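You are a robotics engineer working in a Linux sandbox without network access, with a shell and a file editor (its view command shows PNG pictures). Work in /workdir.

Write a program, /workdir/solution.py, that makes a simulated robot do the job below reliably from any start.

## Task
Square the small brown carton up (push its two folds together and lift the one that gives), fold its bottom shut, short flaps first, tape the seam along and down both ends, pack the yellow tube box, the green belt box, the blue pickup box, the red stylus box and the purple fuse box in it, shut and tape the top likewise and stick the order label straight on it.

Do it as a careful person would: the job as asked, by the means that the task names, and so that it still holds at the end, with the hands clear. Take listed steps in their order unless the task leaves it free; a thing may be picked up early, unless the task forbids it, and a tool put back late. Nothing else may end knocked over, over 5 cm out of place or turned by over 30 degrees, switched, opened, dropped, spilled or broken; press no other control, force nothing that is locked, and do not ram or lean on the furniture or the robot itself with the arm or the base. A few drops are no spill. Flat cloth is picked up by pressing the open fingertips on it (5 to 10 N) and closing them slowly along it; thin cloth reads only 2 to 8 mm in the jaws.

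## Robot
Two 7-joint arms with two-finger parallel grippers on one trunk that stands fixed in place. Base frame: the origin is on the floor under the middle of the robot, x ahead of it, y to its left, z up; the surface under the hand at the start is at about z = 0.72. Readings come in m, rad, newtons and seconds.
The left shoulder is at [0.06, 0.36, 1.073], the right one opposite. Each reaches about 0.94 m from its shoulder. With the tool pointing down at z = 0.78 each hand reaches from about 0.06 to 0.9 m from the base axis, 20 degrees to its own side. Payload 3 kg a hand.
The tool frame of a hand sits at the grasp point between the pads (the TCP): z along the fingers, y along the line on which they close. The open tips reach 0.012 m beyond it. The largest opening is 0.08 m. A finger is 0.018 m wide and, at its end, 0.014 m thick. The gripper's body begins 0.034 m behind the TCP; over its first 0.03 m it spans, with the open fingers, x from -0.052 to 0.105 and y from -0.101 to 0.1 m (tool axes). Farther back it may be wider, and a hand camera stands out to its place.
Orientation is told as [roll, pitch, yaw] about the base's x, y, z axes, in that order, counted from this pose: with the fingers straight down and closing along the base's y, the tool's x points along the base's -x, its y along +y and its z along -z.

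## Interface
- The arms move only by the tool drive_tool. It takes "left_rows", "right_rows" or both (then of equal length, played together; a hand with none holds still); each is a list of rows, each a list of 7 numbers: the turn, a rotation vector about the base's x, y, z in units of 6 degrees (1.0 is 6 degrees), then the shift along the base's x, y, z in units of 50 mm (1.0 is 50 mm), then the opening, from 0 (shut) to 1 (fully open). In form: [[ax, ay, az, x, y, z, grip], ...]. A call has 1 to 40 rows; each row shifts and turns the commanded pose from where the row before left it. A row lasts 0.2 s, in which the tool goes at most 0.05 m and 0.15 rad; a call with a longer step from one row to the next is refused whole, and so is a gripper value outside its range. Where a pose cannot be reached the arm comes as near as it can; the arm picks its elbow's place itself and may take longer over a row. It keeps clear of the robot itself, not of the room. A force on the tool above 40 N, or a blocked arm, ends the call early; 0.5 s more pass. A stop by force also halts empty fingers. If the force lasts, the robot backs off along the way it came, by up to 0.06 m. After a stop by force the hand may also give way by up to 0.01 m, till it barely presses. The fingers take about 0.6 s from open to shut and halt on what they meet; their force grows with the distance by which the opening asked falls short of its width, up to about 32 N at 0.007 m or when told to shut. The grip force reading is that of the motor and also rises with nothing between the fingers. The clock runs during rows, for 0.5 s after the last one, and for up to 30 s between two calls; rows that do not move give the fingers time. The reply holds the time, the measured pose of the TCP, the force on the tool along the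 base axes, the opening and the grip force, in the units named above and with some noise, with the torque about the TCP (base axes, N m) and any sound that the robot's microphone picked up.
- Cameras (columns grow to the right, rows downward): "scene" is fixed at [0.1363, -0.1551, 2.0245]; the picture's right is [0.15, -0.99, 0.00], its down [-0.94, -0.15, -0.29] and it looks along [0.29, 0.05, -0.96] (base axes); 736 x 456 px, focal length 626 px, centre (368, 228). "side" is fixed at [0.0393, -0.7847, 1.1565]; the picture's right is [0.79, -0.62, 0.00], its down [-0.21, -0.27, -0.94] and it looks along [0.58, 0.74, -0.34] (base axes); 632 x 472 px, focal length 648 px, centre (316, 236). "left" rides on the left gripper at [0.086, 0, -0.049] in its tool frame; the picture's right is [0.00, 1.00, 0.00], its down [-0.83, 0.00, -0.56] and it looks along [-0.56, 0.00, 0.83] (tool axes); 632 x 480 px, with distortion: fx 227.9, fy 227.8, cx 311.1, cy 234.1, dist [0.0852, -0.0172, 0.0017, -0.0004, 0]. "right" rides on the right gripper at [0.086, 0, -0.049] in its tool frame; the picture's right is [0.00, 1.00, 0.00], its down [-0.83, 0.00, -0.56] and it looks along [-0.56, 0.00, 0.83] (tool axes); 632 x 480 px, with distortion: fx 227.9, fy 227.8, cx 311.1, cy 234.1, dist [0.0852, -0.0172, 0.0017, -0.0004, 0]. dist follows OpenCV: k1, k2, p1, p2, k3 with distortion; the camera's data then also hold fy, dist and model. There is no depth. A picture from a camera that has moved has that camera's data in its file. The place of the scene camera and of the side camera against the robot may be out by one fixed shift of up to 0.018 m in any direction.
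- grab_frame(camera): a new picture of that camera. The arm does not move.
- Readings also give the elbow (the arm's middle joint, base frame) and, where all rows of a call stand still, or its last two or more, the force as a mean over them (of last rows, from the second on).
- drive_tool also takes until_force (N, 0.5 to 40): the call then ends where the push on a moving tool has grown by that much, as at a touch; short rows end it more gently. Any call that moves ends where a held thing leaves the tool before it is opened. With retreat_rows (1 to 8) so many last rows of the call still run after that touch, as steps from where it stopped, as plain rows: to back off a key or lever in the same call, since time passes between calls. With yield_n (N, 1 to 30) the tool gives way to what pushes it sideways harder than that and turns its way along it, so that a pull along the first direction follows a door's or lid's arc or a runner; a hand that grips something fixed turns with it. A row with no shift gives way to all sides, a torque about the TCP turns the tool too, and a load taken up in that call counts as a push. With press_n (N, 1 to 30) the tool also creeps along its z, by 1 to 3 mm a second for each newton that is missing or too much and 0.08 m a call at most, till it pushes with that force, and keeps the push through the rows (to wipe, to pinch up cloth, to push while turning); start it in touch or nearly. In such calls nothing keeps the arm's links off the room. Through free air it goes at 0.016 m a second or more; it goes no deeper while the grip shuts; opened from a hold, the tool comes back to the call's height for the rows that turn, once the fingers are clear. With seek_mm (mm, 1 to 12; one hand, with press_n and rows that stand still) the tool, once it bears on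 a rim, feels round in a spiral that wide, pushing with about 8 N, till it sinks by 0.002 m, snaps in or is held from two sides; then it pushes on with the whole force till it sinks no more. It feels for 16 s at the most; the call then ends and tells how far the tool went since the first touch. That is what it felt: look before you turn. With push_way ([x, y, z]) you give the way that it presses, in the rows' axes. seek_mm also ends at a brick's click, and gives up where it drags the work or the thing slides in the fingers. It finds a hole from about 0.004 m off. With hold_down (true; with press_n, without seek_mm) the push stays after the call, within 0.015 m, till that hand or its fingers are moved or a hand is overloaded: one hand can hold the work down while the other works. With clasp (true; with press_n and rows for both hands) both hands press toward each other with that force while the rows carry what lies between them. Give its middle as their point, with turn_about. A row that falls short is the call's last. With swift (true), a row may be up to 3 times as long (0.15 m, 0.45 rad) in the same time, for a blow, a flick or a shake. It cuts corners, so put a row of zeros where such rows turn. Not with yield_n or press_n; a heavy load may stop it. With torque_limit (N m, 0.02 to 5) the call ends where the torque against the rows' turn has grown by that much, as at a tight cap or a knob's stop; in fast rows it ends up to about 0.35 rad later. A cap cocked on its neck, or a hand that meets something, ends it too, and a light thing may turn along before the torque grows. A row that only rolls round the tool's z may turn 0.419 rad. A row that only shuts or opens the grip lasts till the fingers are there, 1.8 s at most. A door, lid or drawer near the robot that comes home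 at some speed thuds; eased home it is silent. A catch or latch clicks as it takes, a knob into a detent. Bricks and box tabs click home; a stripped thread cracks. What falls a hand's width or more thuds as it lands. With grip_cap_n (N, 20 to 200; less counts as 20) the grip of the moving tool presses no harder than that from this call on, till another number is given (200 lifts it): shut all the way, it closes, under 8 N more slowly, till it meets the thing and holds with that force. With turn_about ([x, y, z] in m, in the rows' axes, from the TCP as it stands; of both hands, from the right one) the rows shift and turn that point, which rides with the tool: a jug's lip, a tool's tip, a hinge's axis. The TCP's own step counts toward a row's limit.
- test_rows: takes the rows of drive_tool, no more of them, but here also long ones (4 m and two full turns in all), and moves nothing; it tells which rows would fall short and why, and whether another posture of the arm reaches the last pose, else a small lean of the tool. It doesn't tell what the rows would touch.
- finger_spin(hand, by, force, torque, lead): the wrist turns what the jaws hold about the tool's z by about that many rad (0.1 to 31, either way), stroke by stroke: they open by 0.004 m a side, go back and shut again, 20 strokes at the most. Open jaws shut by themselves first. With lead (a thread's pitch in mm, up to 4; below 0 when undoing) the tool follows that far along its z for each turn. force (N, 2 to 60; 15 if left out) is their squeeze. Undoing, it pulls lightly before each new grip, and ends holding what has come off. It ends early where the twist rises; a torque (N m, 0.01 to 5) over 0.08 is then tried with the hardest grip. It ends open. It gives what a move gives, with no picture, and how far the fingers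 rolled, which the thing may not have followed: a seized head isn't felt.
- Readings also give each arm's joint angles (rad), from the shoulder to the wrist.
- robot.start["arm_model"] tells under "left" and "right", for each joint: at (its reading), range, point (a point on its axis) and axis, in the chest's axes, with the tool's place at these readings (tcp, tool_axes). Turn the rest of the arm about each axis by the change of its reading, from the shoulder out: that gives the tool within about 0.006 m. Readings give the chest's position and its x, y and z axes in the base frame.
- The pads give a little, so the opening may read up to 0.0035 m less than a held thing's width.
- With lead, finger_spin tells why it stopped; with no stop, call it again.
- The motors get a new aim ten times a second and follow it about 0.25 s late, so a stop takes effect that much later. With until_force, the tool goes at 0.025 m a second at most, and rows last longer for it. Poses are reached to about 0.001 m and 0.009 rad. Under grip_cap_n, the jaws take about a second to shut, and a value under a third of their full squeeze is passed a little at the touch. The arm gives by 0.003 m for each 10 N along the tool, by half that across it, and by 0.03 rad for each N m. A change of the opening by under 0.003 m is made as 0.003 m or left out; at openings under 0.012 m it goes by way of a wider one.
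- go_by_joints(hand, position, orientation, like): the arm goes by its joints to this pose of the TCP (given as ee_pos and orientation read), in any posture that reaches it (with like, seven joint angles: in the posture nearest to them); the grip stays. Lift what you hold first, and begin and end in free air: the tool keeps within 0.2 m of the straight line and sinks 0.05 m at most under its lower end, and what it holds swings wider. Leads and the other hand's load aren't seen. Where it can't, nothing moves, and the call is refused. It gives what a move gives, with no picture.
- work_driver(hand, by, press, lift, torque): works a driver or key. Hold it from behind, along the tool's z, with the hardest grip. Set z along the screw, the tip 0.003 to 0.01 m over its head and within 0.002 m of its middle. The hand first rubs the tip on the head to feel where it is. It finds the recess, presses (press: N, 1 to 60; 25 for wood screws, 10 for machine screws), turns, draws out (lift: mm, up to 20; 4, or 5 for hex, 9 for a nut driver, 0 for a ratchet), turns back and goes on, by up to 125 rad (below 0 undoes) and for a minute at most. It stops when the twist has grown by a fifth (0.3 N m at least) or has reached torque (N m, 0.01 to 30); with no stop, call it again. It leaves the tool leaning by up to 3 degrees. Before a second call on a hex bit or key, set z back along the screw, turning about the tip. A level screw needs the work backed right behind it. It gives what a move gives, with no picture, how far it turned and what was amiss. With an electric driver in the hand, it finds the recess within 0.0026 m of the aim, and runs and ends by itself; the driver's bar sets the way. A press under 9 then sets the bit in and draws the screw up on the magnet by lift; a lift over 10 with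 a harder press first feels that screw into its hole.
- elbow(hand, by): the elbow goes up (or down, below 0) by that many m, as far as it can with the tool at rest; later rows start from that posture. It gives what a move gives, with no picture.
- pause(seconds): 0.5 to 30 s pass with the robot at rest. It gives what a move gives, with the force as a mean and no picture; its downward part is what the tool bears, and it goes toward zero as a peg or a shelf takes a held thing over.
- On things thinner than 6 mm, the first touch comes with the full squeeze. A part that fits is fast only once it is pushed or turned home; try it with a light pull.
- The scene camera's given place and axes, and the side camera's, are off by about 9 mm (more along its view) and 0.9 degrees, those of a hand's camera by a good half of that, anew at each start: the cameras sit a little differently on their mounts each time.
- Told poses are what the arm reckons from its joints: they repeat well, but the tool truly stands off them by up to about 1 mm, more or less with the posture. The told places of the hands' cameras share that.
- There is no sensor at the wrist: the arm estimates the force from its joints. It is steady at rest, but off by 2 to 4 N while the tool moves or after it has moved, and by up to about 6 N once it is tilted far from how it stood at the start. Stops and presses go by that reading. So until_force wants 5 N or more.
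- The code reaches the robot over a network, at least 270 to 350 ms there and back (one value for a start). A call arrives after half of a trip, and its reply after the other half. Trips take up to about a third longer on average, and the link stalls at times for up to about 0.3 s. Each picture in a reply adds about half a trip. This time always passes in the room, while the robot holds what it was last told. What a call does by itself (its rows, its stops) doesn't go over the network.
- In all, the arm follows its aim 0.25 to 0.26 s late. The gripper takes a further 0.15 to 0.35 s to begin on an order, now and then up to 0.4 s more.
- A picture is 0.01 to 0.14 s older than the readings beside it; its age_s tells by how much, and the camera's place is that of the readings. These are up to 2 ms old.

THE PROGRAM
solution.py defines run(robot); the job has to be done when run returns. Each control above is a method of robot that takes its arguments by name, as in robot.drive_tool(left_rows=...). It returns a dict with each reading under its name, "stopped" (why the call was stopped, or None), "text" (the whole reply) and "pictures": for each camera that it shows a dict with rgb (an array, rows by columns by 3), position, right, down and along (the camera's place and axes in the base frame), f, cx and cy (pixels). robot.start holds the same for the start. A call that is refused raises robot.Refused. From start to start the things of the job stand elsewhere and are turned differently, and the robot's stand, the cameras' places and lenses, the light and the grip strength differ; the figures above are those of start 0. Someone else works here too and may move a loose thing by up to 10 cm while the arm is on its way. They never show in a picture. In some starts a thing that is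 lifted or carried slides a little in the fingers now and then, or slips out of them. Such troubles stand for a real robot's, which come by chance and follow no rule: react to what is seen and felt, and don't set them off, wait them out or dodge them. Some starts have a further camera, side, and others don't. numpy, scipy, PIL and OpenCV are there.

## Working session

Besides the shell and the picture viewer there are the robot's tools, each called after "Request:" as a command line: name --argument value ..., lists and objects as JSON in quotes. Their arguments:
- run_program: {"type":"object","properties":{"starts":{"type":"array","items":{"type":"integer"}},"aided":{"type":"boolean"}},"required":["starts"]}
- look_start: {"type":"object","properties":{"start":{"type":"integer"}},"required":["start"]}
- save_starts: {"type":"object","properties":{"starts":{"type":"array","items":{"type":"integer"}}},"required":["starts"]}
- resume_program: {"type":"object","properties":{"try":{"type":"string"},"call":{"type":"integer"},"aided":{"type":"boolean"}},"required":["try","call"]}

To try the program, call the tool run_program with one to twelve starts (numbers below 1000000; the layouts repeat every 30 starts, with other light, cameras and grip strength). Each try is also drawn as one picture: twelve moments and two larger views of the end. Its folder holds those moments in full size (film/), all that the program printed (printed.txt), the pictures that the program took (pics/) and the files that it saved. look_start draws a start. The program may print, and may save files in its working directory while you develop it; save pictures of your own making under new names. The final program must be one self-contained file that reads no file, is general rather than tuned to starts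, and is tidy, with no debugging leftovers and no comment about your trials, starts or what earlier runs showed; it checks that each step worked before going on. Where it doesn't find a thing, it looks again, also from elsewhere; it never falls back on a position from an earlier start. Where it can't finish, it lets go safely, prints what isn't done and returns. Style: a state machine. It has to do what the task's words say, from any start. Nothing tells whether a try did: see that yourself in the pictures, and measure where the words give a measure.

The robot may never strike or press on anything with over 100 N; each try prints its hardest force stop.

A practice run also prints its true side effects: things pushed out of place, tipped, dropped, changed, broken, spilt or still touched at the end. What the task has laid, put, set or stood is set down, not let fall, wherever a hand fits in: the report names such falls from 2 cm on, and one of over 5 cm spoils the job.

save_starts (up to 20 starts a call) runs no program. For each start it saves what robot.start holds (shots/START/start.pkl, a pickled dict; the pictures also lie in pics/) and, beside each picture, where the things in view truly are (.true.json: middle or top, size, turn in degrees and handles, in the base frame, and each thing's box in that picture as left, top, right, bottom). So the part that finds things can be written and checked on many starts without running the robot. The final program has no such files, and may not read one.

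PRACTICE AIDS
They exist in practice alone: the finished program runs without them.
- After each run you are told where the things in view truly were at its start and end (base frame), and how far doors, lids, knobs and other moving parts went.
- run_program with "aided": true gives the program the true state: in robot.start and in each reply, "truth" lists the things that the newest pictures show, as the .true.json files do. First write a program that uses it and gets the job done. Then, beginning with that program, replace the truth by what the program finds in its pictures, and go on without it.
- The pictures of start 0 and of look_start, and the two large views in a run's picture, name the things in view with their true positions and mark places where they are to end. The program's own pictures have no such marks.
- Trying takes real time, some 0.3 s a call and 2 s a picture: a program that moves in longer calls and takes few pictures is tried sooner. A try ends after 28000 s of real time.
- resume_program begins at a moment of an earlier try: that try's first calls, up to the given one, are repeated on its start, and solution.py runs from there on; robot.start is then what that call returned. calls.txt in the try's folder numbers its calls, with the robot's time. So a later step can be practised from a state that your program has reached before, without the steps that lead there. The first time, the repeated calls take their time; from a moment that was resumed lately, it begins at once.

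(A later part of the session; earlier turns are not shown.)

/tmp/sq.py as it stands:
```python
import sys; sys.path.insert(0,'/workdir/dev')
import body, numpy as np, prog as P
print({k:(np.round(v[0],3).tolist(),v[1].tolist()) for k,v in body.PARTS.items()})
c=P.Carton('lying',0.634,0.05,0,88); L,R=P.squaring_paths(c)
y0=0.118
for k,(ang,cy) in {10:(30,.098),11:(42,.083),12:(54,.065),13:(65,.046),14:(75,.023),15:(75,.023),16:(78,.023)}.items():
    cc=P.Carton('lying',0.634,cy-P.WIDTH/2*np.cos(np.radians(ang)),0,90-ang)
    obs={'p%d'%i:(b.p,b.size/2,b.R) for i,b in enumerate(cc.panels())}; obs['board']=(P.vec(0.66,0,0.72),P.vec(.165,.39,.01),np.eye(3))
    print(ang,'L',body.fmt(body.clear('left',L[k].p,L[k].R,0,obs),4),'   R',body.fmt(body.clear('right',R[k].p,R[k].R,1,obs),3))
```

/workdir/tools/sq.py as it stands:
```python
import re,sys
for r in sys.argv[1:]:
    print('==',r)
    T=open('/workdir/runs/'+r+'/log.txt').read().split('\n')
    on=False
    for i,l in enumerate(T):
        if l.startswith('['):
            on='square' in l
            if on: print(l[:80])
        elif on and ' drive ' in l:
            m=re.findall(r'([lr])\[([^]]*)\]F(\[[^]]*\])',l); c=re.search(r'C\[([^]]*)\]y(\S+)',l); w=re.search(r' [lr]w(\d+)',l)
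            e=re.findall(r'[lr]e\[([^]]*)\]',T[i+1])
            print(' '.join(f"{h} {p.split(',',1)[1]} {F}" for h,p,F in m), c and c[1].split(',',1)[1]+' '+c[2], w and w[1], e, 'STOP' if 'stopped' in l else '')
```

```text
truly, at the end (base frame, m): small brown carton middle [0.568, -0.081, 0.775], turned -169.0 degrees; yellow tube box middle [0.596, 0.003, 0.754], turned 11.0 degrees; small brown carton inside top [0.555, -0.013, 0.738], turned -169.0 degrees; green belt box middle [0.594, 0.003, 0.782], turned 11.0 degrees; blue pickup box middle [0.493, -0.021, 0.754], turned 101.0 degrees; red stylus box middle [0.541, -0.028, 0.746], turned 101.0 degrees; purple fuse box middle [0.495, -0.019, 0.782], turned -169.0 degrees; order label middle [0.544, 0.022, 0.82], turned -79.0 degrees; small brown carton back top flap middle [0.542, 0.02, 0.818], turned to 90.3 degrees (shut 90.0, open 0.0); small brown carton front top flap middle [0.562, -0.047, 0.818], turned to 90.3 degrees (shut 90.0, open 0.0); small brown carton back wall middle [0.535, 0.054, 0.775], turned to 92.8 degrees (shut 90.0, open 0.0); small brown carton right top flap middle [0.485, -0.025, 0.814], turned to 90.0 degrees (shut 90.0, open 0.0); small brown carton left top flap middle [0.618, -0.002, 0.814], turned to 90.0 degrees (shut 90.0, open 0.0); small brown carton left wall middle [0.652, 0.007, 0.775], turned to 87.2 degrees (shut 90.0, open 0.0); small brown carton right wall middle [0.452, -0.033, 0.775], turned to 87.2 degrees (shut 90.0, open 0.0); label feeder middle [0.707, -0.268, 0.767], turned -90.0 degrees
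truly, parts that move: small brown carton right wall turns from 90 (shut) to 0 (open) degrees: 2 at the start, 2 to 93.2 on the way, 87.2 at the end; small brown carton back wall turns from 90 (shut) to 0 (open) degrees: 178 at the start, 86.8 to 178 on the way, 92.8 at the end; small brown carton right bottom flap turns from 90 (shut) to 0 (open) degrees: -0 at the start, -0 to 90.5 on the way, 89.7 at the end; small brown carton back bottom flap turns from 90 (shut) to 0 (open) degrees: 0 at the start, -1.5 to 90.3 on the way, 90 at the end; small brown carton right top flap turns from 90 (shut) to 0 (open) degrees: -0 at the start, -0 to 91 on the way, 90 at the end; small brown carton back top flap turns from 90 (shut) to 0 (open) degrees: 0 at the start, -101 to 90.3 on the way, 90.3 at the end; small brown carton left bottom flap turns from 90 (shut) to 0 (open) degrees: 0 at the start, 0 to 90.3 on the way, 89.7 at the end; small brown carton front bottom flap turns from 90 (shut) to 0 (open) degrees: 0 at the start, 0 to 90.4 on the way, 90 at the end
In 'square': stopped in row 9 (right hand): the force on the tool passed its limit at 40 N (the readings are from after the stop); the commanded pose is now the measured one
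In 'tape': stopped in row 4 (right hand): the held thing left the tool; the commanded pose is now the measured one
The carton is packed, taped and labelled.

start 7036: the program ran to its end; ended at 743 s after 282 calls; force stops 1, the hardest at 40 N; side effects: none; picture: runs/110_start7036/film.png
truly, at the start (base frame, m): small brown carton middle [0.585, 0.118, 0.732], turned -90.0 degrees; yellow tube box middle [0.735, 0.305, 0.747], turned -90.0 degrees; small brown carton inside top [0.548, 0.117, 0.801], turned -90.0 degrees; green belt box middle [0.813, 0.267, 0.736], turned -33.0 degrees; blue pickup box middle [0.455, 0.404, 0.743], turned 2.0 degrees; red stylus box middle [0.57, 0.27, 0.743], turned -90.0 degrees; purple fuse box middle [0.518, 0.29, 0.741], turned 93.0 degrees; order label middle [0.673, -0.208, 0.805], turned -90.0 degrees; small brown carton back bottom flap middle [0.507, -0.017, 0.74], turned to 0.0 degrees (shut 90.0, open 0.0); small brown carton right bottom flap middle [0.511, -0.05, 0.734], turned to -0.0 degrees (shut 90.0, open 0.0); small brown carton back wall middle [0.585, -0.017, 0.74], turned to 178.0 degrees (shut 90.0, open 0.0); packing job board middle [0.61, 0.0, 0.725], turned -90.0 degrees; small brown carton back top flap middle [0.663, -0.017, 0.74], turned to 0.0 degrees (shut 90.0, open 0.0); small brown carton left bottom flap middle [0.511, 0.15, 0.738], turned to 0.0 degrees (shut 90.0, open 0.0); small brown carton front bottom flap middle [0.507, 0.118, 0.732], turned to 0.0 degrees (shut 90.0, open 0.0); small brown carton left wall middle [0.585, 0.15, 0.738], turned to 2.0 degrees (shut 90.0, open 0.0)
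truly, at the end (base frame, m): small brown carton middle [0.573, -0.047, 0.775], turned -169.0 degrees; yellow tube box middle [0.602, 0.036, 0.754], turned 11.0 degrees; small brown carton inside top [0.56, 0.021, 0.738], turned -169.0 degrees; green belt box middle [0.603, 0.036, 0.782], turned 11.0 degrees; blue pickup box middle [0.5, 0.014, 0.754], turned -81.0 degrees; red stylus box middle [0.547, 0.004, 0.746], turned -79.0 degrees; purple fuse box middle [0.499, 0.013, 0.782], turned 11.0 degrees; order label middle [0.55, 0.057, 0.82], turned -79.0 degrees; small brown carton front top flap middle [0.567, -0.013, 0.818], turned to 90.3 degrees (shut 90.0, open 0.0); small brown carton back top flap middle [0.548, 0.054, 0.818], turned to 90.3 degrees (shut 90.0, open 0.0); small brown carton back wall middle [0.542, 0.088, 0.775], turned to 92.6 degrees (shut 90.0, open 0.0); small brown carton left top flap middle [0.624, 0.032, 0.814], turned to 89.9 degrees (shut 90.0, open 0.0); small brown carton right top flap middle [0.491, 0.009, 0.814], turned to 90.0 degrees (shut 90.0, open 0.0); label feeder middle [0.711, -0.208, 0.767], turned -90.0 degrees; small brown carton right wall middle [0.457, 0.001, 0.775], turned to 87.4 degrees (shut 90.0, open 0.0); small brown carton left wall middle [0.657, 0.04, 0.775], turned to 87.4 degrees (shut 90.0, open 0.0)
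truly, parts that move: small brown carton back bottom flap turns from 90 (shut) to 0 (open) degrees: 0 at the start, -1.5 to 90.3 on the way, 90 at the end; small brown carton right bottom flap turns from 90 (shut) to 0 (open) degrees: -0 at the start, -0 to 90.3 on the way, 89.7 at the end; small brown carton back wall turns from 90 (shut) to 0 (open) degrees: 178 at the start, 89.5 to 178 on the way, 92.6 at the end; small brown carton back top flap turns from 90 (shut) to 0 (open) degrees: 0 at the start, -99.8 to 90.3 on the way, 90.3 at the end; small brown carton left bottom flap turns from 90 (shut) to 0 (open) degrees: 0 at the start, 0 to 90 on the way, 89.7 at the end; small brown carton front bottom flap turns from 90 (shut) to 0 (open) degrees: 0 at the start, 0 to 90.4 on the way, 90 at the end; small brown carton left wall turns from 90 (shut) to 0 (open) degrees: 2 at the start, 2 to 90.5 on the way, 87.4 at the end; small brown carton left top flap turns from 90 (shut) to 0 (open) degrees: 0 at the start, 0 to 90.6 on the way, 89.9 at the end
In 'clear': stopped in row 7 (left hand): the held thing left the tool; the commanded pose is now the measured one
In 'square': stopped in row 9 (right hand): the force on the tool passed its limit at 40 N (the readings are from after the stop); the commanded pose is now the measured one
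The carton is packed, taped and labelled.

start 7039: the program ran to its end; ended at 937 s after 366 calls; force stops 1, the hardest at 40 N; side effects: none; picture: runs/110_start7039/film.png
truly, at the start (base frame, m): small brown carton middle [0.485, 0.068, 0.732], turned -90.0 degrees; yellow tube box middle [0.635, 0.255, 0.747], turned -90.0 degrees; small brown carton inside top [0.448, 0.067, 0.801], turned -90.0 degrees; green belt box middle [0.716, 0.251, 0.731], turned 174.0 degrees; blue pickup box middle [0.39, 0.348, 0.745], turned 95.0 degrees; red stylus box middle [0.64, -0.009, 0.743], turned 28.0 degrees; purple fuse box middle [0.383, 0.217, 0.741], turned 101.0 degrees; order label middle [0.573, -0.258, 0.805], turned -90.0 degrees; label feeder middle [0.611, -0.258, 0.767], turned -90.0 degrees; carton leaflet middle [0.783, -0.05, 0.853], turned -90.0 degrees; small brown carton back top flap middle [0.563, -0.067, 0.74], turned to 0.0 degrees (shut 90.0, open 0.0); small brown carton back wall middle [0.485, -0.067, 0.74], turned to 178.0 degrees (shut 90.0, open 0.0); packing job board middle [0.51, -0.05, 0.725], turned -90.0 degrees; red tape gun middle [0.511, -0.385, 0.759], turned 180.0 degrees; small brown carton front top flap middle [0.563, 0.068, 0.732], turned to 0.0 degrees (shut 90.0, open 0.0); small brown carton back bottom flap middle [0.407, -0.067, 0.74], turned to 0.0 degrees (shut 90.0, open 0.0)
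truly, at the end (base frame, m): small brown carton middle [0.499, -0.03, 0.775], turned -151.0 degrees; yellow tube box middle [0.5, 0.059, 0.754], turned 32.0 degrees; small brown carton inside top [0.465, 0.03, 0.738], turned -151.0 degrees; green belt box middle [0.503, 0.059, 0.782], turned -151.0 degrees; blue pickup box middle [0.411, 0.001, 0.754], turned 29.0 degrees; red stylus box middle [0.458, 0.01, 0.746], turned 119.0 degrees; purple fuse box middle [0.412, 0.003, 0.782], turned 29.0 degrees; order label middle [0.444, 0.06, 0.82], turned -61.0 degrees; small brown carton back top flap middle [0.442, 0.058, 0.818], turned to 90.3 degrees (shut 90.0, open 0.0); small brown carton front top flap middle [0.482, 0.0, 0.818], turned to 90.3 degrees (shut 90.0, open 0.0); small brown carton back wall middle [0.425, 0.088, 0.775], turned to 92.9 degrees (shut 90.0, open 0.0); small brown carton right top flap middle [0.402, -0.003, 0.814], turned to 90.0 degrees (shut 90.0, open 0.0); small brown carton left top flap middle [0.521, 0.061, 0.814], turned to 90.0 degrees (shut 90.0, open 0.0); packing job board middle [0.51, -0.05, 0.725], turned -90.0 degrees; small brown carton left wall middle [0.55, 0.079, 0.775], turned to 87.1 degrees (shut 90.0, open 0.0); small brown carton right wall middle [0.373, -0.021, 0.775], turned to 87.1 degrees (shut 90.0, open 0.0)
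truly, parts that move: small brown carton back top flap turns from 90 (shut) to 0 (open) degrees: 0 at the start, -101.2 to 90.3 on the way, 90.3 at the end; small brown carton back wall turns from 90 (shut) to 0 (open) degrees: 178 at the start, 85.2 to 178 on the way, 92.9 at the end; small brown carton front top flap turns from 90 (shut) to 0 (open) degrees: 0 at the start, -100.3 to 90.4 on the way, 90.3 at the end; small brown carton back bottom flap turns from 90 (shut) to 0 (open) degrees: 0 at the start, -1.5 to 90.3 on the way, 90 at the end; small brown carton left bottom flap turns from 90 (shut) to 0 (open) degrees: 0 at the start, 0 to 90.3 on the way, 89.7 at the end; small brown carton left wall turns from 90 (shut) to 0 (open) degrees: 2 at the start, 2 to 94.8 on the way, 87.1 at the end; small brown carton front bottom flap turns from 90 (shut) to 0 (open) degrees: 0 at the start, 0 to 90.3 on the way, 90 at the end; small brown carton left top flap turns from 90 (shut) to 0 (open) degrees: 0 at the start, 0 to 90.5 on the way, 90 at the end
In 'square': stopped in row 9 (right hand): the force on the tool passed its limit at 40 N (the readings are from after the stop); the commanded pose is now the measured one
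In 'tape': stopped in row 8 (right hand): the held thing left the tool; the commanded pose is now the measured one
In 'tape': stopped in row 10 (right hand): the held thing left the tool; the commanded pose is now the measured one
In 'pack': stopped in row 3 (left hand): the held thing left the tool; the commanded pose is now the measured one
In 'pack': stopped in row 4 (left hand): the held thing left the tool; the commanded pose is now the measured one
The carton is packed, taped and labelled.

start 7048: the program ran to its end; ended at 666 s after 268 calls; force stops 0; side effects: none; picture: runs/110_start7048/film.png
truly, at the start (base frame, m): small brown carton middle [0.635, -0.032, 0.732], turned -90.0 degrees; yellow tube box middle [0.785, 0.155, 0.747], turned -90.0 degrees; small brown carton inside top [0.598, -0.033, 0.801], turned -90.0 degrees; green belt box middle [0.863, 0.125, 0.736], turned -25.0 degrees; blue pickup box middle [0.507, 0.206, 0.747], turned 81.0 degrees; red stylus box middle [0.8, -0.042, 0.743], turned -170.0 degrees; purple fuse box middle [0.533, 0.119, 0.741], turned -109.0 degrees; order label middle [0.723, -0.358, 0.805], turned -90.0 degrees; small brown carton right wall middle [0.635, -0.2, 0.734], turned to 2.0 degrees (shut 90.0, open 0.0); small brown carton right bottom flap middle [0.561, -0.2, 0.734], turned to -0.0 degrees (shut 90.0, open 0.0); small brown carton back wall middle [0.635, -0.167, 0.74], turned to 178.0 degrees (shut 90.0, open 0.0); small brown carton back bottom flap middle [0.557, -0.167, 0.74], turned to 0.0 degrees (shut 90.0, open 0.0); small brown carton right top flap middle [0.709, -0.2, 0.734], turned to -0.0 degrees (shut 90.0, open 0.0); label feeder middle [0.761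, -0.358, 0.767], turned -90.0 degrees; small brown carton back top flap middle [0.713, -0.167, 0.74], turned to 0.0 degrees (shut 90.0, open 0.0); packing job board middle [0.66, -0.15, 0.725], turned -90.0 degrees
truly, at the end (base frame, m): small brown carton middle [0.614, -0.14, 0.775], turned -179.0 degrees; yellow tube box middle [0.657, -0.061, 0.754], turned 1.0 degrees; small brown carton inside top [0.612, -0.071, 0.738], turned -179.0 degrees; green belt box middle [0.659, -0.062, 0.782], turned -180.0 degrees; blue pickup box middle [0.548, -0.068, 0.754], turned 0.0 degrees; red stylus box middle [0.596, -0.083, 0.746], turned 91.0 degrees; purple fuse box middle [0.55, -0.068, 0.782], turned -179.0 degrees; order label middle [0.613, -0.035, 0.82], turned -89.0 degrees; small brown carton front top flap middle [0.613, -0.106, 0.818], turned to 90.3 degrees (shut 90.0, open 0.0); small brown carton back top flap middle [0.605, -0.036, 0.818], turned to 90.3 degrees (shut 90.0, open 0.0); small brown carton back wall middle [0.605, -0.002, 0.775], turned to 92.9 degrees (shut 90.0, open 0.0); small brown carton left top flap middle [0.677, -0.071, 0.814], turned to 90.0 degrees (shut 90.0, open 0.0); small brown carton right top flap middle [0.542, -0.071, 0.814], turned to 90.0 degrees (shut 90.0, open 0.0); small brown carton left wall middle [0.711, -0.069, 0.775], turned to 87.1 degrees (shut 90.0, open 0.0); small brown carton right wall middle [0.507, -0.073, 0.775], turned to 87.1 degrees (shut 90.0, open 0.0); packing job board middle [0.66, -0.15, 0.725], turned -90.0 degrees
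truly, parts that move: small brown carton right wall turns from 90 (shut) to 0 (open) degrees: 2 at the start, 2 to 90.3 on the way, 87.1 at the end; small brown carton right bottom flap turns from 90 (shut) to 0 (open) degrees: -0 at the start, -0 to 90.2 on the way, 89.7 at the end; small brown carton back wall turns from 90 (shut) to 0 (open) degrees: 178 at the start, 89.7 to 178 on the way, 92.9 at the end; small brown carton back bottom flap turns from 90 (shut) to 0 (open) degrees: 0 at the start, -1.5 to 90.3 on the way, 90 at the end; small brown carton right top flap turns from 90 (shut) to 0 (open) degrees: -0 at the start, -0 to 90.8 on the way, 90 at the end; small brown carton back top flap turns from 90 (shut) to 0 (open) degrees: 0 at the start, -100.3 to 90.4 on the way, 90.3 at the end; small brown carton left bottom flap turns from 90 (shut) to 0 (open) degrees: 0 at the start, 0 to 90.5 on the way, 89.7 at the end; small brown carton front bottom flap turns from 90 (shut) to 0 (open) degrees: 0 at the start, 0 to 90.4 on the way, 90 at the end
The carton is packed, taped and labelled.

start 7021: the program ran to its end; ended at 717 s after 278 calls; force stops 0; side effects: none; picture: runs/110_start7021/film.png
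truly, at the start (base frame, m): small brown carton middle [0.635, 0.118, 0.732], turned -90.0 degrees; yellow tube box middle [0.857, 0.286, 0.742], turned 63.0 degrees; small brown carton inside top [0.598, 0.117, 0.801], turned -90.0 degrees; green belt box middle [0.705, 0.305, 0.741], turned -90.0 degrees; blue pickup box middle [0.538, 0.398, 0.745], turned 97.0 degrees; red stylus box middle [0.62, 0.27, 0.743], turned -90.0 degrees; purple fuse box middle [0.562, 0.3, 0.741], turned -116.0 degrees; order label middle [0.723, -0.208, 0.805], turned -90.0 degrees; small brown carton back wall middle [0.635, -0.017, 0.74], turned to 178.0 degrees (shut 90.0, open 0.0); small brown carton back bottom flap middle [0.557, -0.017, 0.74], turned to 0.0 degrees (shut 90.0, open 0.0); small brown carton right bottom flap middle [0.561, -0.05, 0.734], turned to -0.0 degrees (shut 90.0, open 0.0); small brown carton back top flap middle [0.713, -0.017, 0.74], turned to 0.0 degrees (shut 90.0, open 0.0); packing job board middle [0.66, 0.0, 0.725], turned -90.0 degrees; small brown carton front bottom flap middle [0.557, 0.118, 0.732], turned to 0.0 degrees (shut 90.0, open 0.0); label feeder middle [0.761, -0.208, 0.767], turned -90.0 degrees; small brown carton left wall middle [0.635, 0.15, 0.738], turned to 2.0 degrees (shut 90.0, open 0.0)
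truly, at the end (base frame, m): small brown carton middle [0.607, -0.049, 0.775], turned -179.0 degrees; yellow tube box middle [0.654, 0.028, 0.754], turned 180.0 degrees; small brown carton inside top [0.606, 0.02, 0.738], turned -179.0 degrees; green belt box middle [0.652, 0.029, 0.782], turned 0.0 degrees; blue pickup box middle [0.549, 0.024, 0.754], turned -1.0 degrees; red stylus box middle [0.59, 0.007, 0.746], turned 90.0 degrees; purple fuse box middle [0.545, 0.025, 0.782], turned 179.0 degrees; order label middle [0.607, 0.057, 0.821], turned -90.0 degrees; small brown carton back top flap middle [0.599, 0.055, 0.818], turned to 90.3 degrees (shut 90.0, open 0.0); small brown carton front top flap middle [0.607, -0.015, 0.818], turned to 90.3 degrees (shut 90.0, open 0.0); small brown carton back wall middle [0.599, 0.089, 0.775], turned to 92.9 degrees (shut 90.0, open 0.0); small brown carton right top flap middle [0.535, 0.021, 0.814], turned to 90.0 degrees (shut 90.0, open 0.0); small brown carton left top flap middle [0.67, 0.019, 0.814], turned to 89.9 degrees (shut 90.0, open 0.0); small brown carton left wall middle [0.705, 0.022, 0.775], turned to 87.1 degrees (shut 90.0, open 0.0); small brown carton right wall middle [0.501, 0.019, 0.775], turned to 87.1 degrees (shut 90.0, open 0.0); small brown carton back bottom flap middle [0.599, 0.055, 0.732], turned to 90.0 degrees (shut 90.0, open 0.0)
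truly, parts that move: small brown carton back wall turns from 90 (shut) to 0 (open) degrees: 178 at the start, 90 to 178 on the way, 92.9 at the end; small brown carton back bottom flap turns from 90 (shut) to 0 (open) degrees: 0 at the start, -1.5 to 90.3 on the way, 90 at the end; small brown carton right bottom flap turns from 90 (shut) to 0 (open) degrees: -0 at the start, -0 to 90.9 on the way, 89.7 at the end; small brown carton back top flap turns from 90 (shut) to 0 (open) degrees: 0 at the start, -100.7 to 90.3 on the way, 90.3 at the end; small brown carton front bottom flap turns from 90 (shut) to 0 (open) degrees: 0 at the start, 0 to 90.4 on the way, 90 at the end; small brown carton left wall turns from 90 (shut) to 0 (open) degrees: 2 at the start, 2 to 90 on the way, 87.1 at the end; small brown carton left bottom flap turns from 90 (shut) to 0 (open) degrees: 0 at the start, 0 to 90.5 on the way, 89.7 at the end; small brown carton left top flap turns from 90 (shut) to 0 (open) degrees: 0 at the start, 0 to 90 on the way, 89.9 at the end
In 'tape': stopped in row 7 (right hand): the held thing left the tool; the commanded pose is now the measured one
The carton is packed, taped and labelled.

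start 7068: the program ran to its end; ended at 851 s after 349 calls; force stops 2, the hardest at 40 N; side effects: none; picture: runs/110_start7068/film.png
truly, at the start (base frame, m): small brown carton middle [0.485, -0.082, 0.732], turned -90.0 degrees; yellow tube box middle [0.635, 0.105, 0.747], turned -90.0 degrees; small brown carton inside top [0.448, -0.083, 0.801], turned -90.0 degrees; green belt box middle [0.555, 0.105, 0.741], turned -90.0 degrees; blue pickup box middle [0.4, 0.169, 0.747], turned -16.0 degrees; red stylus box middle [0.719, 0.081, 0.733], turned -126.0 degrees; purple fuse box middle [0.384, 0.066, 0.741], turned -66.0 degrees; order label middle [0.573, -0.408, 0.805], turned -90.0 degrees; small brown carton back wall middle [0.485, -0.217, 0.74], turned to 178.0 degrees (shut 90.0, open 0.0); small brown carton right wall middle [0.485, -0.25, 0.734], turned to 2.0 degrees (shut 90.0, open 0.0); small brown carton back top flap middle [0.563, -0.217, 0.74], turned to 0.0 degrees (shut 90.0, open 0.0); small brown carton right top flap middle [0.559, -0.25, 0.734], turned to -0.0 degrees (shut 90.0, open 0.0); packing job board middle [0.51, -0.2, 0.725], turned -90.0 degrees; small brown carton back bottom flap middle [0.407, -0.217, 0.74], turned to 0.0 degrees (shut 90.0, open 0.0); small brown carton right bottom flap middle [0.411, -0.25, 0.734], turned to -0.0 degrees (shut 90.0, open 0.0); label feeder middle [0.611, -0.408, 0.767], turned -90.0 degrees
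truly, at the end (base frame, m): small brown carton middle [0.494, -0.179, 0.775], turned -151.0 degrees; yellow tube box middle [0.496, -0.092, 0.754], turned 29.0 degrees; small brown carton inside top [0.461, -0.118, 0.738], turned -151.0 degrees; green belt box middle [0.497, -0.091, 0.782], turned 29.0 degrees; blue pickup box middle [0.404, -0.146, 0.754], turned -62.0 degrees; red stylus box middle [0.454, -0.136, 0.746], turned 118.0 degrees; purple fuse box middle [0.407, -0.142, 0.782], turned -152.0 degrees; order label middle [0.44, -0.087, 0.82], turned -62.0 degrees; small brown carton front top flap middle [0.478, -0.149, 0.818], turned to 90.3 degrees (shut 90.0, open 0.0); small brown carton back top flap middle [0.438, -0.091, 0.818], turned to 90.3 degrees (shut 90.0, open 0.0); small brown carton back wall middle [0.422, -0.06, 0.775], turned to 92.8 degrees (shut 90.0, open 0.0); small brown carton right top flap middle [0.398, -0.151, 0.814], turned to 89.9 degrees (shut 90.0, open 0.0); small brown carton left top flap middle [0.518, -0.088, 0.814], turned to 89.9 degrees (shut 90.0, open 0.0); packing job board middle [0.51, -0.2, 0.725], turned -90.0 degrees; small brown carton right wall middle [0.369, -0.169, 0.775], turned to 87.2 degrees (shut 90.0, open 0.0); small brown carton left wall middle [0.547, -0.07, 0.775], turned to 87.2 degrees (shut 90.0, open 0.0)
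truly, parts that move: small brown carton back wall turns from 90 (shut) to 0 (open) degrees: 178 at the start, 84.7 to 178 on the way, 92.8 at the end; small brown carton right wall turns from 90 (shut) to 0 (open) degrees: 2 at the start, 2 to 95.3 on the way, 87.2 at the end; small brown carton back top flap turns from 90 (shut) to 0 (open) degrees: 0 at the start, -101.2 to 90.3 on the way, 90.3 at the end; small brown carton right top flap turns from 90 (shut) to 0 (open) degrees: -0 at the start, -0 to 90 on the way, 89.9 at the end; small brown carton back bottom flap turns from 90 (shut) to 0 (open) degrees: 0 at the start, -1.5 to 90.3 on the way, 90 at the end; small brown carton right bottom flap turns from 90 (shut) to 0 (open) degrees: -0 at the start, -0 to 90 on the way, 89.7 at the end; small brown carton left wall turns from 90 (shut) to 0 (open) degrees: 2 at the start, 2 to 95.3 on the way, 87.2 at the end; small brown carton left top flap turns from 90 (shut) to 0 (open) degrees: 0 at the start, 0 to 90 on the way, 89.9 at the end
In 'square': stopped in row 7 (left hand): the force on the tool passed its limit at 40 N (the readings are from after the stop); the commanded pose is now the measured one
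In 'pack': the red stylus box is not between the fingers
In 'pack': the fingers met something at the red stylus box
In 'pack': the fingers met something at the red stylus box
In 'label': stopped in row 1 (right hand): the force on the tool passed its limit at 40 N (the readings are from after the stop); the commanded pose is now the measured one
The carton is packed, taped and labelled.

start 7056: the program ran to its end; ended at 762 s after 323 calls; force stops 0; side effects: none; picture: runs/110_start7056/film.png
truly, at the start (base frame, m): small brown carton middle [0.635, -0.082, 0.732], turned -90.0 degrees; yellow tube box middle [0.854, 0.085, 0.742], turned 112.0 degrees; small brown carton inside top [0.598, -0.083, 0.801], turned -90.0 degrees; green belt box middle [0.705, 0.105, 0.741], turned -90.0 degrees; blue pickup box middle [0.819, 0.2, 0.745], turned 20.0 degrees; red stylus box middle [0.62, 0.07, 0.743], turned -90.0 degrees; purple fuse box middle [0.554, 0.093, 0.741], turned 40.0 degrees; order label middle [0.723, -0.408, 0.805], turned -90.0 degrees; small brown carton back bottom flap middle [0.557, -0.217, 0.74], turned to 0.0 degrees (shut 90.0, open 0.0); small brown carton right bottom flap middle [0.561, -0.25, 0.734], turned to -0.0 degrees (shut 90.0, open 0.0); small brown carton back wall middle [0.635, -0.217, 0.74], turned to 178.0 degrees (shut 90.0, open 0.0); small brown carton right wall middle [0.635, -0.25, 0.734], turned to 2.0 degrees (shut 90.0, open 0.0); small brown carton front bottom flap middle [0.557, -0.082, 0.732], turned to 0.0 degrees (shut 90.0, open 0.0); packing job board middle [0.66, -0.2, 0.725], turned -90.0 degrees; small brown carton left bottom flap middle [0.561, -0.05, 0.738], turned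 to 0.0 degrees (shut 90.0, open 0.0); small brown carton back top flap middle [0.713, -0.217, 0.74], turned to 0.0 degrees (shut 90.0, open 0.0)
truly, at the end (base frame, m): small brown carton middle [0.61, -0.186, 0.775], turned -178.0 degrees; yellow tube box middle [0.652, -0.108, 0.754], turned 3.0 degrees; small brown carton inside top [0.608, -0.117, 0.738], turned -178.0 degrees; green belt box middle [0.653, -0.106, 0.782], turned 3.0 degrees; blue pickup box middle [0.549, -0.115, 0.754], turned -88.0 degrees; red stylus box middle [0.593, -0.131, 0.746], turned 92.0 degrees; purple fuse box middle [0.549, -0.115, 0.782], turned -178.0 degrees; order label middle [0.603, -0.082, 0.82], turned -88.0 degrees; small brown carton front top flap middle [0.609, -0.152, 0.818], turned to 90.3 degrees (shut 90.0, open 0.0); small brown carton back top flap middle [0.6, -0.083, 0.818], turned to 90.3 degrees (shut 90.0, open 0.0); small brown carton back wall middle [0.599, -0.048, 0.775], turned to 92.7 degrees (shut 90.0, open 0.0); small brown carton left top flap middle [0.672, -0.116, 0.814], turned to 89.9 degrees (shut 90.0, open 0.0); small brown carton right top flap middle [0.537, -0.118, 0.814], turned to 90.0 degrees (shut 90.0, open 0.0); small brown carton left wall middle [0.706, -0.113, 0.775], turned to 87.3 degrees (shut 90.0, open 0.0); small brown carton right wall middle [0.503, -0.121, 0.775], turned to 87.3 degrees (shut 90.0, open 0.0); packing job board middle [0.66, -0.2, 0.725], turned -90.0 degrees
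truly, parts that move: small brown carton back bottom flap turns from 90 (shut) to 0 (open) degrees: 0 at the start, -1.5 to 90.3 on the way, 90 at the end; small brown carton right bottom flap turns from 90 (shut) to 0 (open) degrees: -0 at the start, -0 to 90 on the way, 89.7 at the end; small brown carton back wall turns from 90 (shut) to 0 (open) degrees: 178 at the start, 89.5 to 178 on the way, 92.7 at the end; small brown carton right wall turns from 90 (shut) to 0 (open) degrees: 2 at the start, 2 to 90.5 on the way, 87.3 at the end; small brown carton front bottom flap turns from 90 (shut) to 0 (open) degrees: 0 at the start, 0 to 90.4 on the way, 90.1 at the end; small brown carton left bottom flap turns from 90 (shut) to 0 (open) degrees: 0 at the start, 0 to 90 on the way, 89.7 at the end; small brown carton back top flap turns from 90 (shut) to 0 (open) degrees: 0 at the start, -100.3 to 90.3 on the way, 90.3 at the end; small brown carton left wall turns from 90 (shut) to 0 (open) degrees: 2 at the start, 2 to 90.5 on the way, 87.3 at the end
In 'pack': stopped in row 5 (left hand): the held thing left the tool; the commanded pose is now the measured one
In 'pack': stopped in row 5 (left hand): the held thing left the tool; the commanded pose is now the measured one
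The carton is packed, taped and labelled.
```

```bash
cd /workdir; for r in 7043 7046 7047 7049 7036 7039 7068; do python3 tools/sq.py 110_start$r | cut -c1-120; done; for r in 7042 7045 7048; do python3 tools/sq.py 110_start$r | cut -c1-120; done
```

```text
== 110_start7043
[1] square t=14 lying 0.435 -0.050 y-0.1 s88 [0 0 0 0]
l 0.1321,0.7447 [1,1,-1] r -0.1849,0.7567 [-1,1,0] 0.018,0.732 -90t0 2 ['-0.1,0.2,0.2', '0.1,0.5,0.1'] 
l 0.1268,0.7447 [0,24,5] r -0.1788,0.7561 [-2,-20,-1] 0.019,0.732 -90t0 2 ['-0.0,9.9,0.2', '0.1,-8.4,-0.5'] 
l 0.0659,0.7491 [5,15,0] r -0.1827,0.8667 [-2,-9,9] -0.048,0.738 -90t4 61 [] 
l 0.0422,0.7485 [2,12,0] r -0.1826,0.8787 [-4,-5,10] -0.072,0.738 -91t4 73 ['1.4,5.1,0.1', '0.4,-1.3,1.7'] 
l 0.0447,0.7474 [3,3,3] r -0.1758,0.8747 [-2,-5,4] -0.07,0.732 -90t0 70 [] STOP
l 0.0772,1.0595 [2,1,2] -0.028,0.732 -91t0 27 ['0.5,-1.0,-0.5'] 
r -0.1758,1.0607 [-1,-2,-2] -0.028,0.732 -91t0 27 ['0.2,0.0,0.7'] 
[3] square t=68 lying 0.437 -0.088 y-0.9 s63 [0 0 0 0]
l 0.0875,0.7457 [2,1,1] r -0.2172,0.8143 [-1,-1,1] -0.028,0.732 -91t0 27 ['0.1,-0.6,-0.5', '-0.5,-0.1,0.9'] 
l 0.0411,0.7476 [2,1,0] r -0.2143,0.8623 [-1,-4,1] -0.073,0.737 -91t3 57 [] STOP
l 0.0707,1.0602 [3,0,0] -0.041,0.732 -92t0 35 ['-0.0,0.2,0.2'] 
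r -0.2132,1.0603 [-1,-1,0] -0.041,0.732 -92t0 35 ['0.8,1.1,0.3'] 
[5] square t=92 lying 0.443 -0.097 y-1.9 s55 [0 0 0 0]
l 0.0698,0.7477 [-1,4,7] r -0.2213,0.8292 [-2,1,2] -0.041,0.732 -92t0 35 ['-1.1,0.9,0.4', '-0.0,-0.5,-0.3'] 
l 0.0038,0.7472 [4,4,1] r -0.2165,0.8771 [-2,-3,1] -0.111,0.734 -92t1 71 ['-0.7,1.7,-1.2', '0.5,-0.8,0.1'] 
l 0.0376,0.7874 [2,1,-1] r -0.1642,0.8807 [-2,-2,10] -0.111,0.732 -92t0 95 ['-1.4,0.5,-1.0', '0.6,0.5,4.2'] 
l 0.0821,0.9077 [2,0,1] r -0.1702,0.9028 [0,1,1] -0.105,0.732 -92t0 86 [] 
l 0.0825,0.9076 [2,1,1] r -0.1815,0.9325 [-1,0,1] -0.105,0.732 -92t0 86 ['-0.8,0.5,-0.8', '0.4,-0.4,0.4'] 
== 110_start7046
[1] square t=24 lying 0.535 0.049 y0.0 s88 [0 0 0 0]
l 0.2309,0.7451 [1,0,3] r -0.0874,0.7574 [2,2,1] 0.118,0.732 -90t0 2 ['0.0,0.4,0.6', '-0.2,-0.6,0.8'] 
l 0.2247,0.7441 [1,21,3] r -0.0815,0.7566 [1,-19,2] 0.116,0.732 -90t0 2 ['-0.6,9.2,-0.4', '0.9,-9.7,0.0'] 
l 0.1637,0.749 [1,13,0] r -0.0846,0.8674 [1,-5,7] 0.049,0.738 -90t4 62 [] 
l 0.1403,0.7482 [0,8,-2] r -0.0843,0.8796 [2,-2,6] 0.025,0.738 -91t4 74 ['0.9,4.6,-0.2', '0.5,-1.6,2.6'] 
l 0.1393,0.7462 [1,1,-3] r -0.08,0.8786 [3,0,2] 0.023,0.737 -90t3 75 [] STOP
l 0.1722,1.0599 [1,-2,0] 0.034,0.732 -88t0 41 ['-0.2,-0.4,-0.1'] 
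r -0.0793,1.0592 [1,1,2] 0.034,0.732 -88t0 41 ['-0.6,0.7,-0.8'] 
[3] square t=70 lying 0.533 -0.019 y1.9 s49 [0 0 0 0]
l 0.142,0.7503 [-2,0,11] r -0.1396,0.8396 [2,1,1] 0.034,0.733 -88t0 41 ['0.8,1.2,2.4', '-0.5,0.3,-0.8'] 
l 0.0869,0.7472 [0,3,0] r -0.1341,0.8766 [2,0,1] -0.029,0.733 -87t0 73 ['0.6,2.7,-1.2', '-0.2,0.5,-0.4'] 
l 0.1196,0.7875 [2,0,-1] r -0.0815,0.8808 [-2,1,9] -0.029,0.732 -87t0 96 ['0.7,0.5,-0.9', '0.2,2.0,4.3'] 
l 0.1644,0.9069 [0,0,1] r -0.0871,0.9017 [2,2,0] -0.022,0.732 -88t0 86 [] 
l 0.1645,0.9069 [0,0,1] r -0.0985,0.9312 [-1,0,0] -0.022,0.732 -88t0 86 ['0.9,0.4,-1.5', '-0.2,1.5,-0.9'] 
== 110_start7047
[3] square t=57 lying 0.486 -0.001 y-0.2 s88 [0 0 0 0]
l 0.1819,0.7455 [0,-1,0] r -0.1353,0.759 [-1,1,-1] 0.068,0.732 -90t0 2 ['0.1,1.3,1.0', '-1.4,1.3,1.5'] 
l 0.1757,0.7456 [0,22,3] r -0.1298,0.7581 [-2,-19,-2] 0.067,0.732 -90t0 2 ['0.1,10.1,1.1', '-0.4,-8.2,0.6'] 
l 0.1083,0.7493 [2,11,-1] r -0.1332,0.8714 [-1,-8,8] -0.006,0.738 -90t4 65 [] 
l 0.0908,0.7486 [2,11,-1] r -0.133,0.8796 [0,-4,5] -0.023,0.738 -90t4 73 ['1.1,4.9,0.2', '-0.3,-0.5,2.6'] 
l 0.0945,0.7486 [1,4,1] r -0.125,0.8759 [2,-3,2] -0.02,0.732 -90t0 71 [] STOP
l 0.1265,1.0597 [0,0,-1] 0.023,0.732 -91t0 28 ['-0.0,-1.2,-0.3'] 
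r -0.1255,1.0598 [-1,-1,-1] 0.023,0.732 -91t0 28 ['0.4,-0.5,-0.2'] 
[5] square t=98 lying 0.487 -0.038 y-0.9 s63 [0 0 0 0]
l 0.1384,0.7458 [0,1,0] r -0.1658,0.814 [1,-1,-1] 0.023,0.732 -91t0 28 ['1.2,0.4,-0.4', '0.1,1.5,1.0'] 
l 0.0604,0.7471 [2,10,1] r -0.1631,0.88 [-1,-5,4] -0.054,0.738 -91t3 73 ['1.6,4.6,-1.3', '1.4,-0.7,3.0'] 
l 0.0634,0.7465 [0,2,2] r -0.1548,0.8765 [1,-1,-2] -0.052,0.732 -91t0 72 [] STOP
l 0.0966,1.0603 [0,1,-1] -0.01,0.732 -91t0 40 ['-0.8,-0.3,0.3'] 
r -0.156,1.0602 [-1,0,-3] -0.01,0.732 -91t0 40 ['-0.8,-1.2,0.2'] 
[7] square t=125 lying 0.488 -0.064 y-0.7 s51 [0 0 0 0]
l 0.0966,0.7511 [-1,1,6] r -0.186,0.8384 [-1,0,-3] -0.01,0.734 -91t1 38 ['0.6,-1.0,3.4', '-0.5,-0.7,0.9'] 
l 0.0384,0.7488 [1,6,0] r -0.18,0.8779 [0,0,-3] -0.077,0.732 -90t0 74 ['0.1,0.2,0.4', '-0.6,0.0,0.9'] 
l 0.0719,0.789 [0,0,-1] r -0.1286,0.8813 [-3,-2,8] -0.077,0.732 -89t0 95 ['-0.7,-1.3,0.6', '-0.9,0.3,4.8'] 
l 0.1169,0.9091 [2,1,0] r -0.1343,0.9034 [0,0,-2] -0.068,0.732 -91t0 85 [] 
l 0.117,0.9091 [2,2,1] r -0.145,0.9329 [-1,1,-2] -0.068,0.732 -91t0 85 ['-0.2,-1.2,0.7', '-1.0,0.4,0.8'] 
== 110_start7049
[1] square t=12 lying 0.580 -0.011 y-0.1 s88 [0 0 0 0]
l 0.1695,0.7444 [-1,1,1] r -0.1477,0.7567 [-1,0,-1] 0.057,0.732 -90t0 2 ['0.6,-0.6,-0.1', '0.6,-0.5,0.1'] 
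l 0.1648,0.7446 [0,21,4] r -0.1423,0.756 [-1,-22,-2] 0.056,0.732 -90t0 2 ['1.0,9.7,0.1', '1.1,-10.1,-0.6'] 
l 0.1033,0.7483 [-1,10,-1] r -0.1457,0.8675 [-1,-8,7] -0.011,0.737 -90t3 62 [] 
l 0.0794,0.7481 [0,9,0] r -0.1444,0.8797 [-1,-5,6] -0.035,0.738 -90t3 74 ['1.6,4.1,-0.3', '1.0,-1.3,2.7'] 
l 0.0826,0.7489 [-1,3,1] r -0.1378,0.8754 [-2,-2,1] -0.033,0.732 -90t0 71 [] STOP
l 0.1164,1.0596 [0,0,0] 0.006,0.732 -90t0 32 ['-0.7,0.3,-0.4'] 
r -0.1384,1.0603 [-1,0,0] 0.006,0.732 -90t0 32 ['-0.1,-0.6,0.3'] 
[3] square t=55 lying 0.582 -0.052 y-0.5 s58 [0 0 0 0]
l 0.117,0.7488 [-4,2,6] r -0.1769,0.8252 [0,0,0] 0.006,0.732 -90t0 32 ['-1.1,-0.7,1.9', '0.3,0.9,1.6'] 
l 0.0495,0.7493 [-1,8,2] r -0.1738,0.8801 [-1,-4,5] -0.065,0.732 -91t0 70 ['1.6,4.0,0.9', '0.8,-1.0,3.1'] 
l 0.0799,0.7883 [-1,0,0] r -0.1206,0.8819 [0,-2,9] -0.067,0.732 -91t0 93 ['-0.5,-0.6,-0.1', '1.3,1.1,5.4'] 
l 0.1248,0.9074 [-1,0,1] r -0.125,0.9043 [0,-1,0] -0.067,0.732 -91t0 87 [] 
l 0.1247,0.9074 [-1,0,1] r -0.1366,0.9332 [0,1,0] -0.067,0.732 -91t0 86 ['-0.3,-0.8,-1.0', '0.3,1.6,1.1'] 
== 110_start7036
[5] square t=88 lying 0.585 0.050 y-0.2 s88 [0 0 0 0]
l 0.2314,0.744 [1,2,1] r -0.0851,0.7572 [0,0,-1] 0.118,0.732 -90t0 2 ['0.7,-0.2,-0.5', '1.5,0.5,-0.1'] 
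l 0.2262,0.744 [1,24,2] r -0.0798,0.7561 [-4,-20,0] 0.118,0.732 -90t0 2 ['1.1,9.6,-0.5', '2.3,-9.2,-1.2'] 
l 0.1593,0.7484 [0,11,1] r -0.0825,0.8714 [-2,-7,7] 0.045,0.738 -90t4 65 [] 
l 0.1417,0.7482 [0,10,0] r -0.0824,0.8796 [-1,-5,7] 0.027,0.738 -90t4 73 ['2.8,4.8,-0.2', '1.9,-0.9,2.6'] 
l 0.1441,0.7475 [0,0,1] r -0.0762,0.8758 [-1,-1,0] 0.029,0.732 -90t0 71 [] STOP
l 0.1769,1.0597 [0,0,2] 0.073,0.732 -91t0 28 ['-0.2,-0.7,-0.3'] 
r -0.0757,1.0608 [-1,1,-3] 0.073,0.732 -91t0 28 ['0.2,0.5,0.8'] 
[7] square t=127 lying 0.587 0.012 y-0.6 s63 [0 0 0 0]
l 0.1893,0.7452 [-1,2,-1] r -0.1171,0.8132 [0,0,0] 0.073,0.732 -91t0 28 ['1.1,1.1,-1.1', '-1.2,-0.2,-0.5'] 
l 0.1113,0.7486 [1,10,1] r -0.1132,0.8793 [-1,-4,4] -0.003,0.738 -91t4 73 ['2.4,5.1,0.2', '-0.4,-1.2,2.3'] 
l 0.1421,0.7879 [-2,0,2] r -0.0607,0.8825 [1,-2,12] -0.002,0.732 -91t0 90 ['-0.1,0.9,-0.5', '0.1,0.2,6.0'] 
l 0.1868,0.9071 [-2,1,2] r -0.0652,0.9019 [-2,1,-1] -0.002,0.732 -91t0 86 [] 
l 0.1869,0.907 [-2,1,3] r -0.0772,0.9316 [-2,1,-2] -0.002,0.732 -91t0 86 ['0.4,0.7,-1.4', '-1.7,0.2,-0.5'] 
== 110_start7039
[3] square t=58 lying 0.487 -0.001 y-0.1 s88 [0 0 0 0]
l 0.1802,0.7428 [0,-2,0] r -0.1371,0.758 [2,-2,0] 0.068,0.732 -90t0 2 ['0.1,-0.6,-1.7', '0.7,-0.7,0.4'] 
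l 0.1742,0.7428 [1,21,0] r -0.1313,0.7576 [0,-22,0] 0.066,0.732 -90t0 2 ['0.3,8.4,-1.7', '1.0,-9.9,0.0'] 
l 0.107,0.747 [3,10,-2] r -0.1348,0.8714 [1,-7,6] -0.008,0.737 -92t3 64 [] 
l 0.0891,0.7469 [3,6,-3] r -0.1347,0.8796 [1,-3,4] -0.026,0.737 -92t3 73 ['1.5,3.0,-1.5', '1.4,-2.4,2.6'] 
l 0.0933,0.7462 [2,1,-1] r -0.1273,0.8757 [1,-2,1] -0.022,0.732 -90t0 71 [] STOP
l 0.1263,1.0596 [2,-3,-3] 0.016,0.732 -90t0 31 ['-0.4,-0.3,-0.4'] 
r -0.1259,1.0597 [1,-2,0] 0.016,0.732 -90t0 31 ['-0.1,1.4,-0.3'] 
[5] square t=98 lying 0.487 -0.043 y-0.0 s59 [0 0 0 0]
l 0.1289,0.747 [0,0,1] r -0.1688,0.8196 [2,0,0] 0.016,0.732 -90t0 31 ['-1.0,0.4,0.3', '1.0,1.5,-1.0'] 
l 0.0538,0.7488 [3,4,-1] r -0.1642,0.8763 [0,-4,0] -0.061,0.735 -90t2 72 ['-0.3,0.7,0.4', '0.9,1.1,-0.7'] 
l 0.0873,0.7882 [3,-4,-2] r -0.1108,0.8811 [0,-1,10] -0.058,0.732 -90t0 95 ['0.3,-0.8,-0.2', '1.6,3.4,4.6'] 
l 0.1326,0.9081 [3,-4,-2] r -0.1161,0.9012 [0,-1,0] -0.053,0.732 -90t0 87 [] 
l 0.1326,0.9081 [3,-4,-2] r -0.1285,0.9314 [2,-1,-1] -0.053,0.732 -90t0 86 ['-0.1,-0.5,-0.3', '0.5,2.2,-0.7'] 
== 110_start7068
[3] square t=59 lying 0.485 -0.151 y-0.3 s88 [0 0 0 0]
l 0.0315,0.7441 [0,-1,0] r -0.2873,0.757 [2,0,0] -0.082,0.732 -90t0 2 ['-1.5,0.9,-0.4', '-0.8,-0.7,-0.4'] 
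l 0.0257,0.7441 [-1,22,6] r -0.2802,0.7576 [1,-22,-1] -0.083,0.732 -90t0 2 ['-0.5,10.1,-0.4', '-0.9,-8.6,0.2'] 
l -0.0416,0.7477 [1,8,-2] r -0.2853,0.8699 [1,-6,4] -0.156,0.738 -90t3 64 [] 
l -0.058,0.7477 [0,9,-2] r -0.2847,0.8784 [0,-5,5] -0.172,0.738 -90t3 72 ['0.6,6.1,-0.7', '-0.4,-2.2,1.4'] 
l -0.0582,0.745 [0,2,0] r -0.2814,0.8763 [1,-3,0] -0.174,0.736 -91t2 72 [] STOP
l -0.0267,1.0579 [0,-2,-2] -0.159,0.732 -89t0 39 ['-0.1,-1.5,-2.1'] 
r -0.281,1.0609 [0,0,-1] -0.159,0.732 -89t0 39 ['-0.1,0.4,0.9'] 
[5] square t=95 lying 0.486 -0.213 y0.8 s51 [0 0 0 0]
l -0.0516,0.7504 [0,-1,6] r -0.3341,0.836 [0,-1,0] -0.159,0.734 -89t1 37 ['-0.4,-0.6,2.7', '0.1,0.4,-1.2'] 
l -0.1105,0.7499 [-1,3,0] r -0.3295,0.876 [0,-3,-1] -0.225,0.734 -89t1 72 ['-0.4,0.2,1.5', '-0.1,-0.2,-1.0'] 
l -0.0764,0.7894 [0,-1,-1] r -0.2773,0.8802 [0,-2,10] -0.225,0.732 -89t0 95 ['-0.6,-0.7,1.0', '1.6,0.9,3.7'] 
l -0.0317,0.9098 [0,0,-1] r -0.2821,0.9014 [0,0,-2] -0.218,0.732 -89t0 86 [] 
l -0.0317,0.9097 [0,0,-2] r -0.2939,0.931 [-1,0,-2] -0.218,0.732 -89t0 86 ['-0.3,-1.0,1.3', '-0.2,0.8,-1.1'] 
== 110_start7042
[3] square t=62 lying 0.536 0.001 y0.1 s88 [0 0 0 0]
l 0.1811,0.746 [-2,2,-1] r -0.1352,0.7568 [0,-3,-2] 0.068,0.732 -90t0 2 ['0.7,-1.1,1.5', '-0.9,-0.1,-0.6'] 
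l 0.1761,0.7452 [-2,24,3] r -0.1294,0.7563 [-1,-20,0] 0.068,0.732 -90t0 2 ['0.9,8.9,0.7', '0.1,-9.3,-1.1'] 
l 0.1095,0.7491 [-3,12,-2] r -0.133,0.8709 [0,-8,6] -0.005,0.738 -90t4 65 [] 
l 0.0916,0.7491 [-2,12,-2] r -0.1331,0.8792 [0,-6,5] -0.023,0.738 -90t4 73 ['0.8,4.1,0.7', '0.7,-2.2,2.2'] 
l 0.1212,0.7891 [1,1,-1] r -0.0791,0.8825 [-2,-3,15] -0.022,0.732 -90t0 91 ['-0.4,-1.3,0.7', '0.4,0.7,6.0'] 
l 0.1664,0.909 [-1,2,0] r -0.0849,0.9019 [0,-2,-1] -0.021,0.732 -90t0 86 [] 
l 0.1663,0.9091 [-2,2,-1] r -0.0959,0.9314 [1,-1,0] -0.021,0.732 -90t0 86 ['0.4,-1.2,0.7', '-0.4,0.4,-0.7'] 
== 110_start7045
[1] square t=12 lying 0.435 -0.049 y-0.0 s88 [0 0 0 0]
l 0.1312,0.7445 [-1,1,0] r -0.1859,0.757 [0,2,1] 0.018,0.732 -90t0 2 ['-0.9,-0.8,0.0', '1.0,-0.6,0.4'] 
l 0.126,0.7446 [-2,25,5] r -0.1804,0.7561 [1,-22,0] 0.017,0.732 -90t0 2 ['-0.6,9.0,0.1', '0.6,-10.1,-0.5'] 
l 0.0659,0.7491 [-1,18,-4] r -0.1837,0.8662 [-1,-8,9] -0.048,0.738 -90t4 61 [] 
l 0.0409,0.7483 [-2,14,-4] r -0.1834,0.879 [0,-4,9] -0.074,0.738 -90t4 73 ['0.7,3.6,-0.1', '1.4,-2.2,2.0'] 
l 0.0713,0.7884 [-3,0,-4] r -0.1297,0.8823 [-2,-1,15] -0.072,0.732 -90t0 91 ['-0.7,-1.0,-0.0', '1.1,0.4,5.8'] 
l 0.1158,0.9084 [-1,0,-3] r -0.135,0.9019 [-1,1,0] -0.071,0.732 -90t0 86 [] 
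l 0.1157,0.9084 [-2,-1,-4] r -0.1465,0.931 [2,1,0] -0.071,0.732 -90t0 86 ['-0.8,-1.6,-0.0', '0.3,0.0,-1.1'] 
== 110_start7048
[3] square t=54 lying 0.635 -0.100 y0.2 s87 [0 0 0 0]
l 0.0817,0.7429 [1,0,0] r -0.2358,0.7588 [1,0,2] -0.032,0.732 -90t0 2 ['0.4,-0.0,-1.6', '1.6,-0.2,0.8'] 
l 0.0761,0.7436 [-2,16,3] r -0.2297,0.7588 [0,-18,0] -0.032,0.732 -90t0 2 ['2.6,9.4,-0.9', '2.0,-9.1,0.8'] 
l 0.0151,0.7471 [0,8,-2] r -0.2335,0.8668 [0,-6,4] -0.099,0.737 -91t3 60 [] 
l -0.0097,0.7468 [2,6,-2] r -0.2336,0.8797 [0,-4,2] -0.124,0.737 -91t3 72 ['1.4,3.3,-1.6', '2.2,-2.2,2.7'] 
l 0.0217,0.7878 [2,-1,-2] r -0.1807,0.8824 [0,-3,10] -0.121,0.732 -90t0 90 ['0.8,-0.3,-0.6', '2.4,-0.4,5.9'] 
l 0.0668,0.9075 [0,1,-1] r -0.1853,0.9026 [-1,0,-2] -0.119,0.732 -90t0 85 [] 
l 0.0668,0.9075 [1,1,-1] r -0.1964,0.9321 [1,0,0] -0.119,0.732 -90t0 85 ['0.4,-0.2,-0.9', '1.4,0.4,0.0'] 
```

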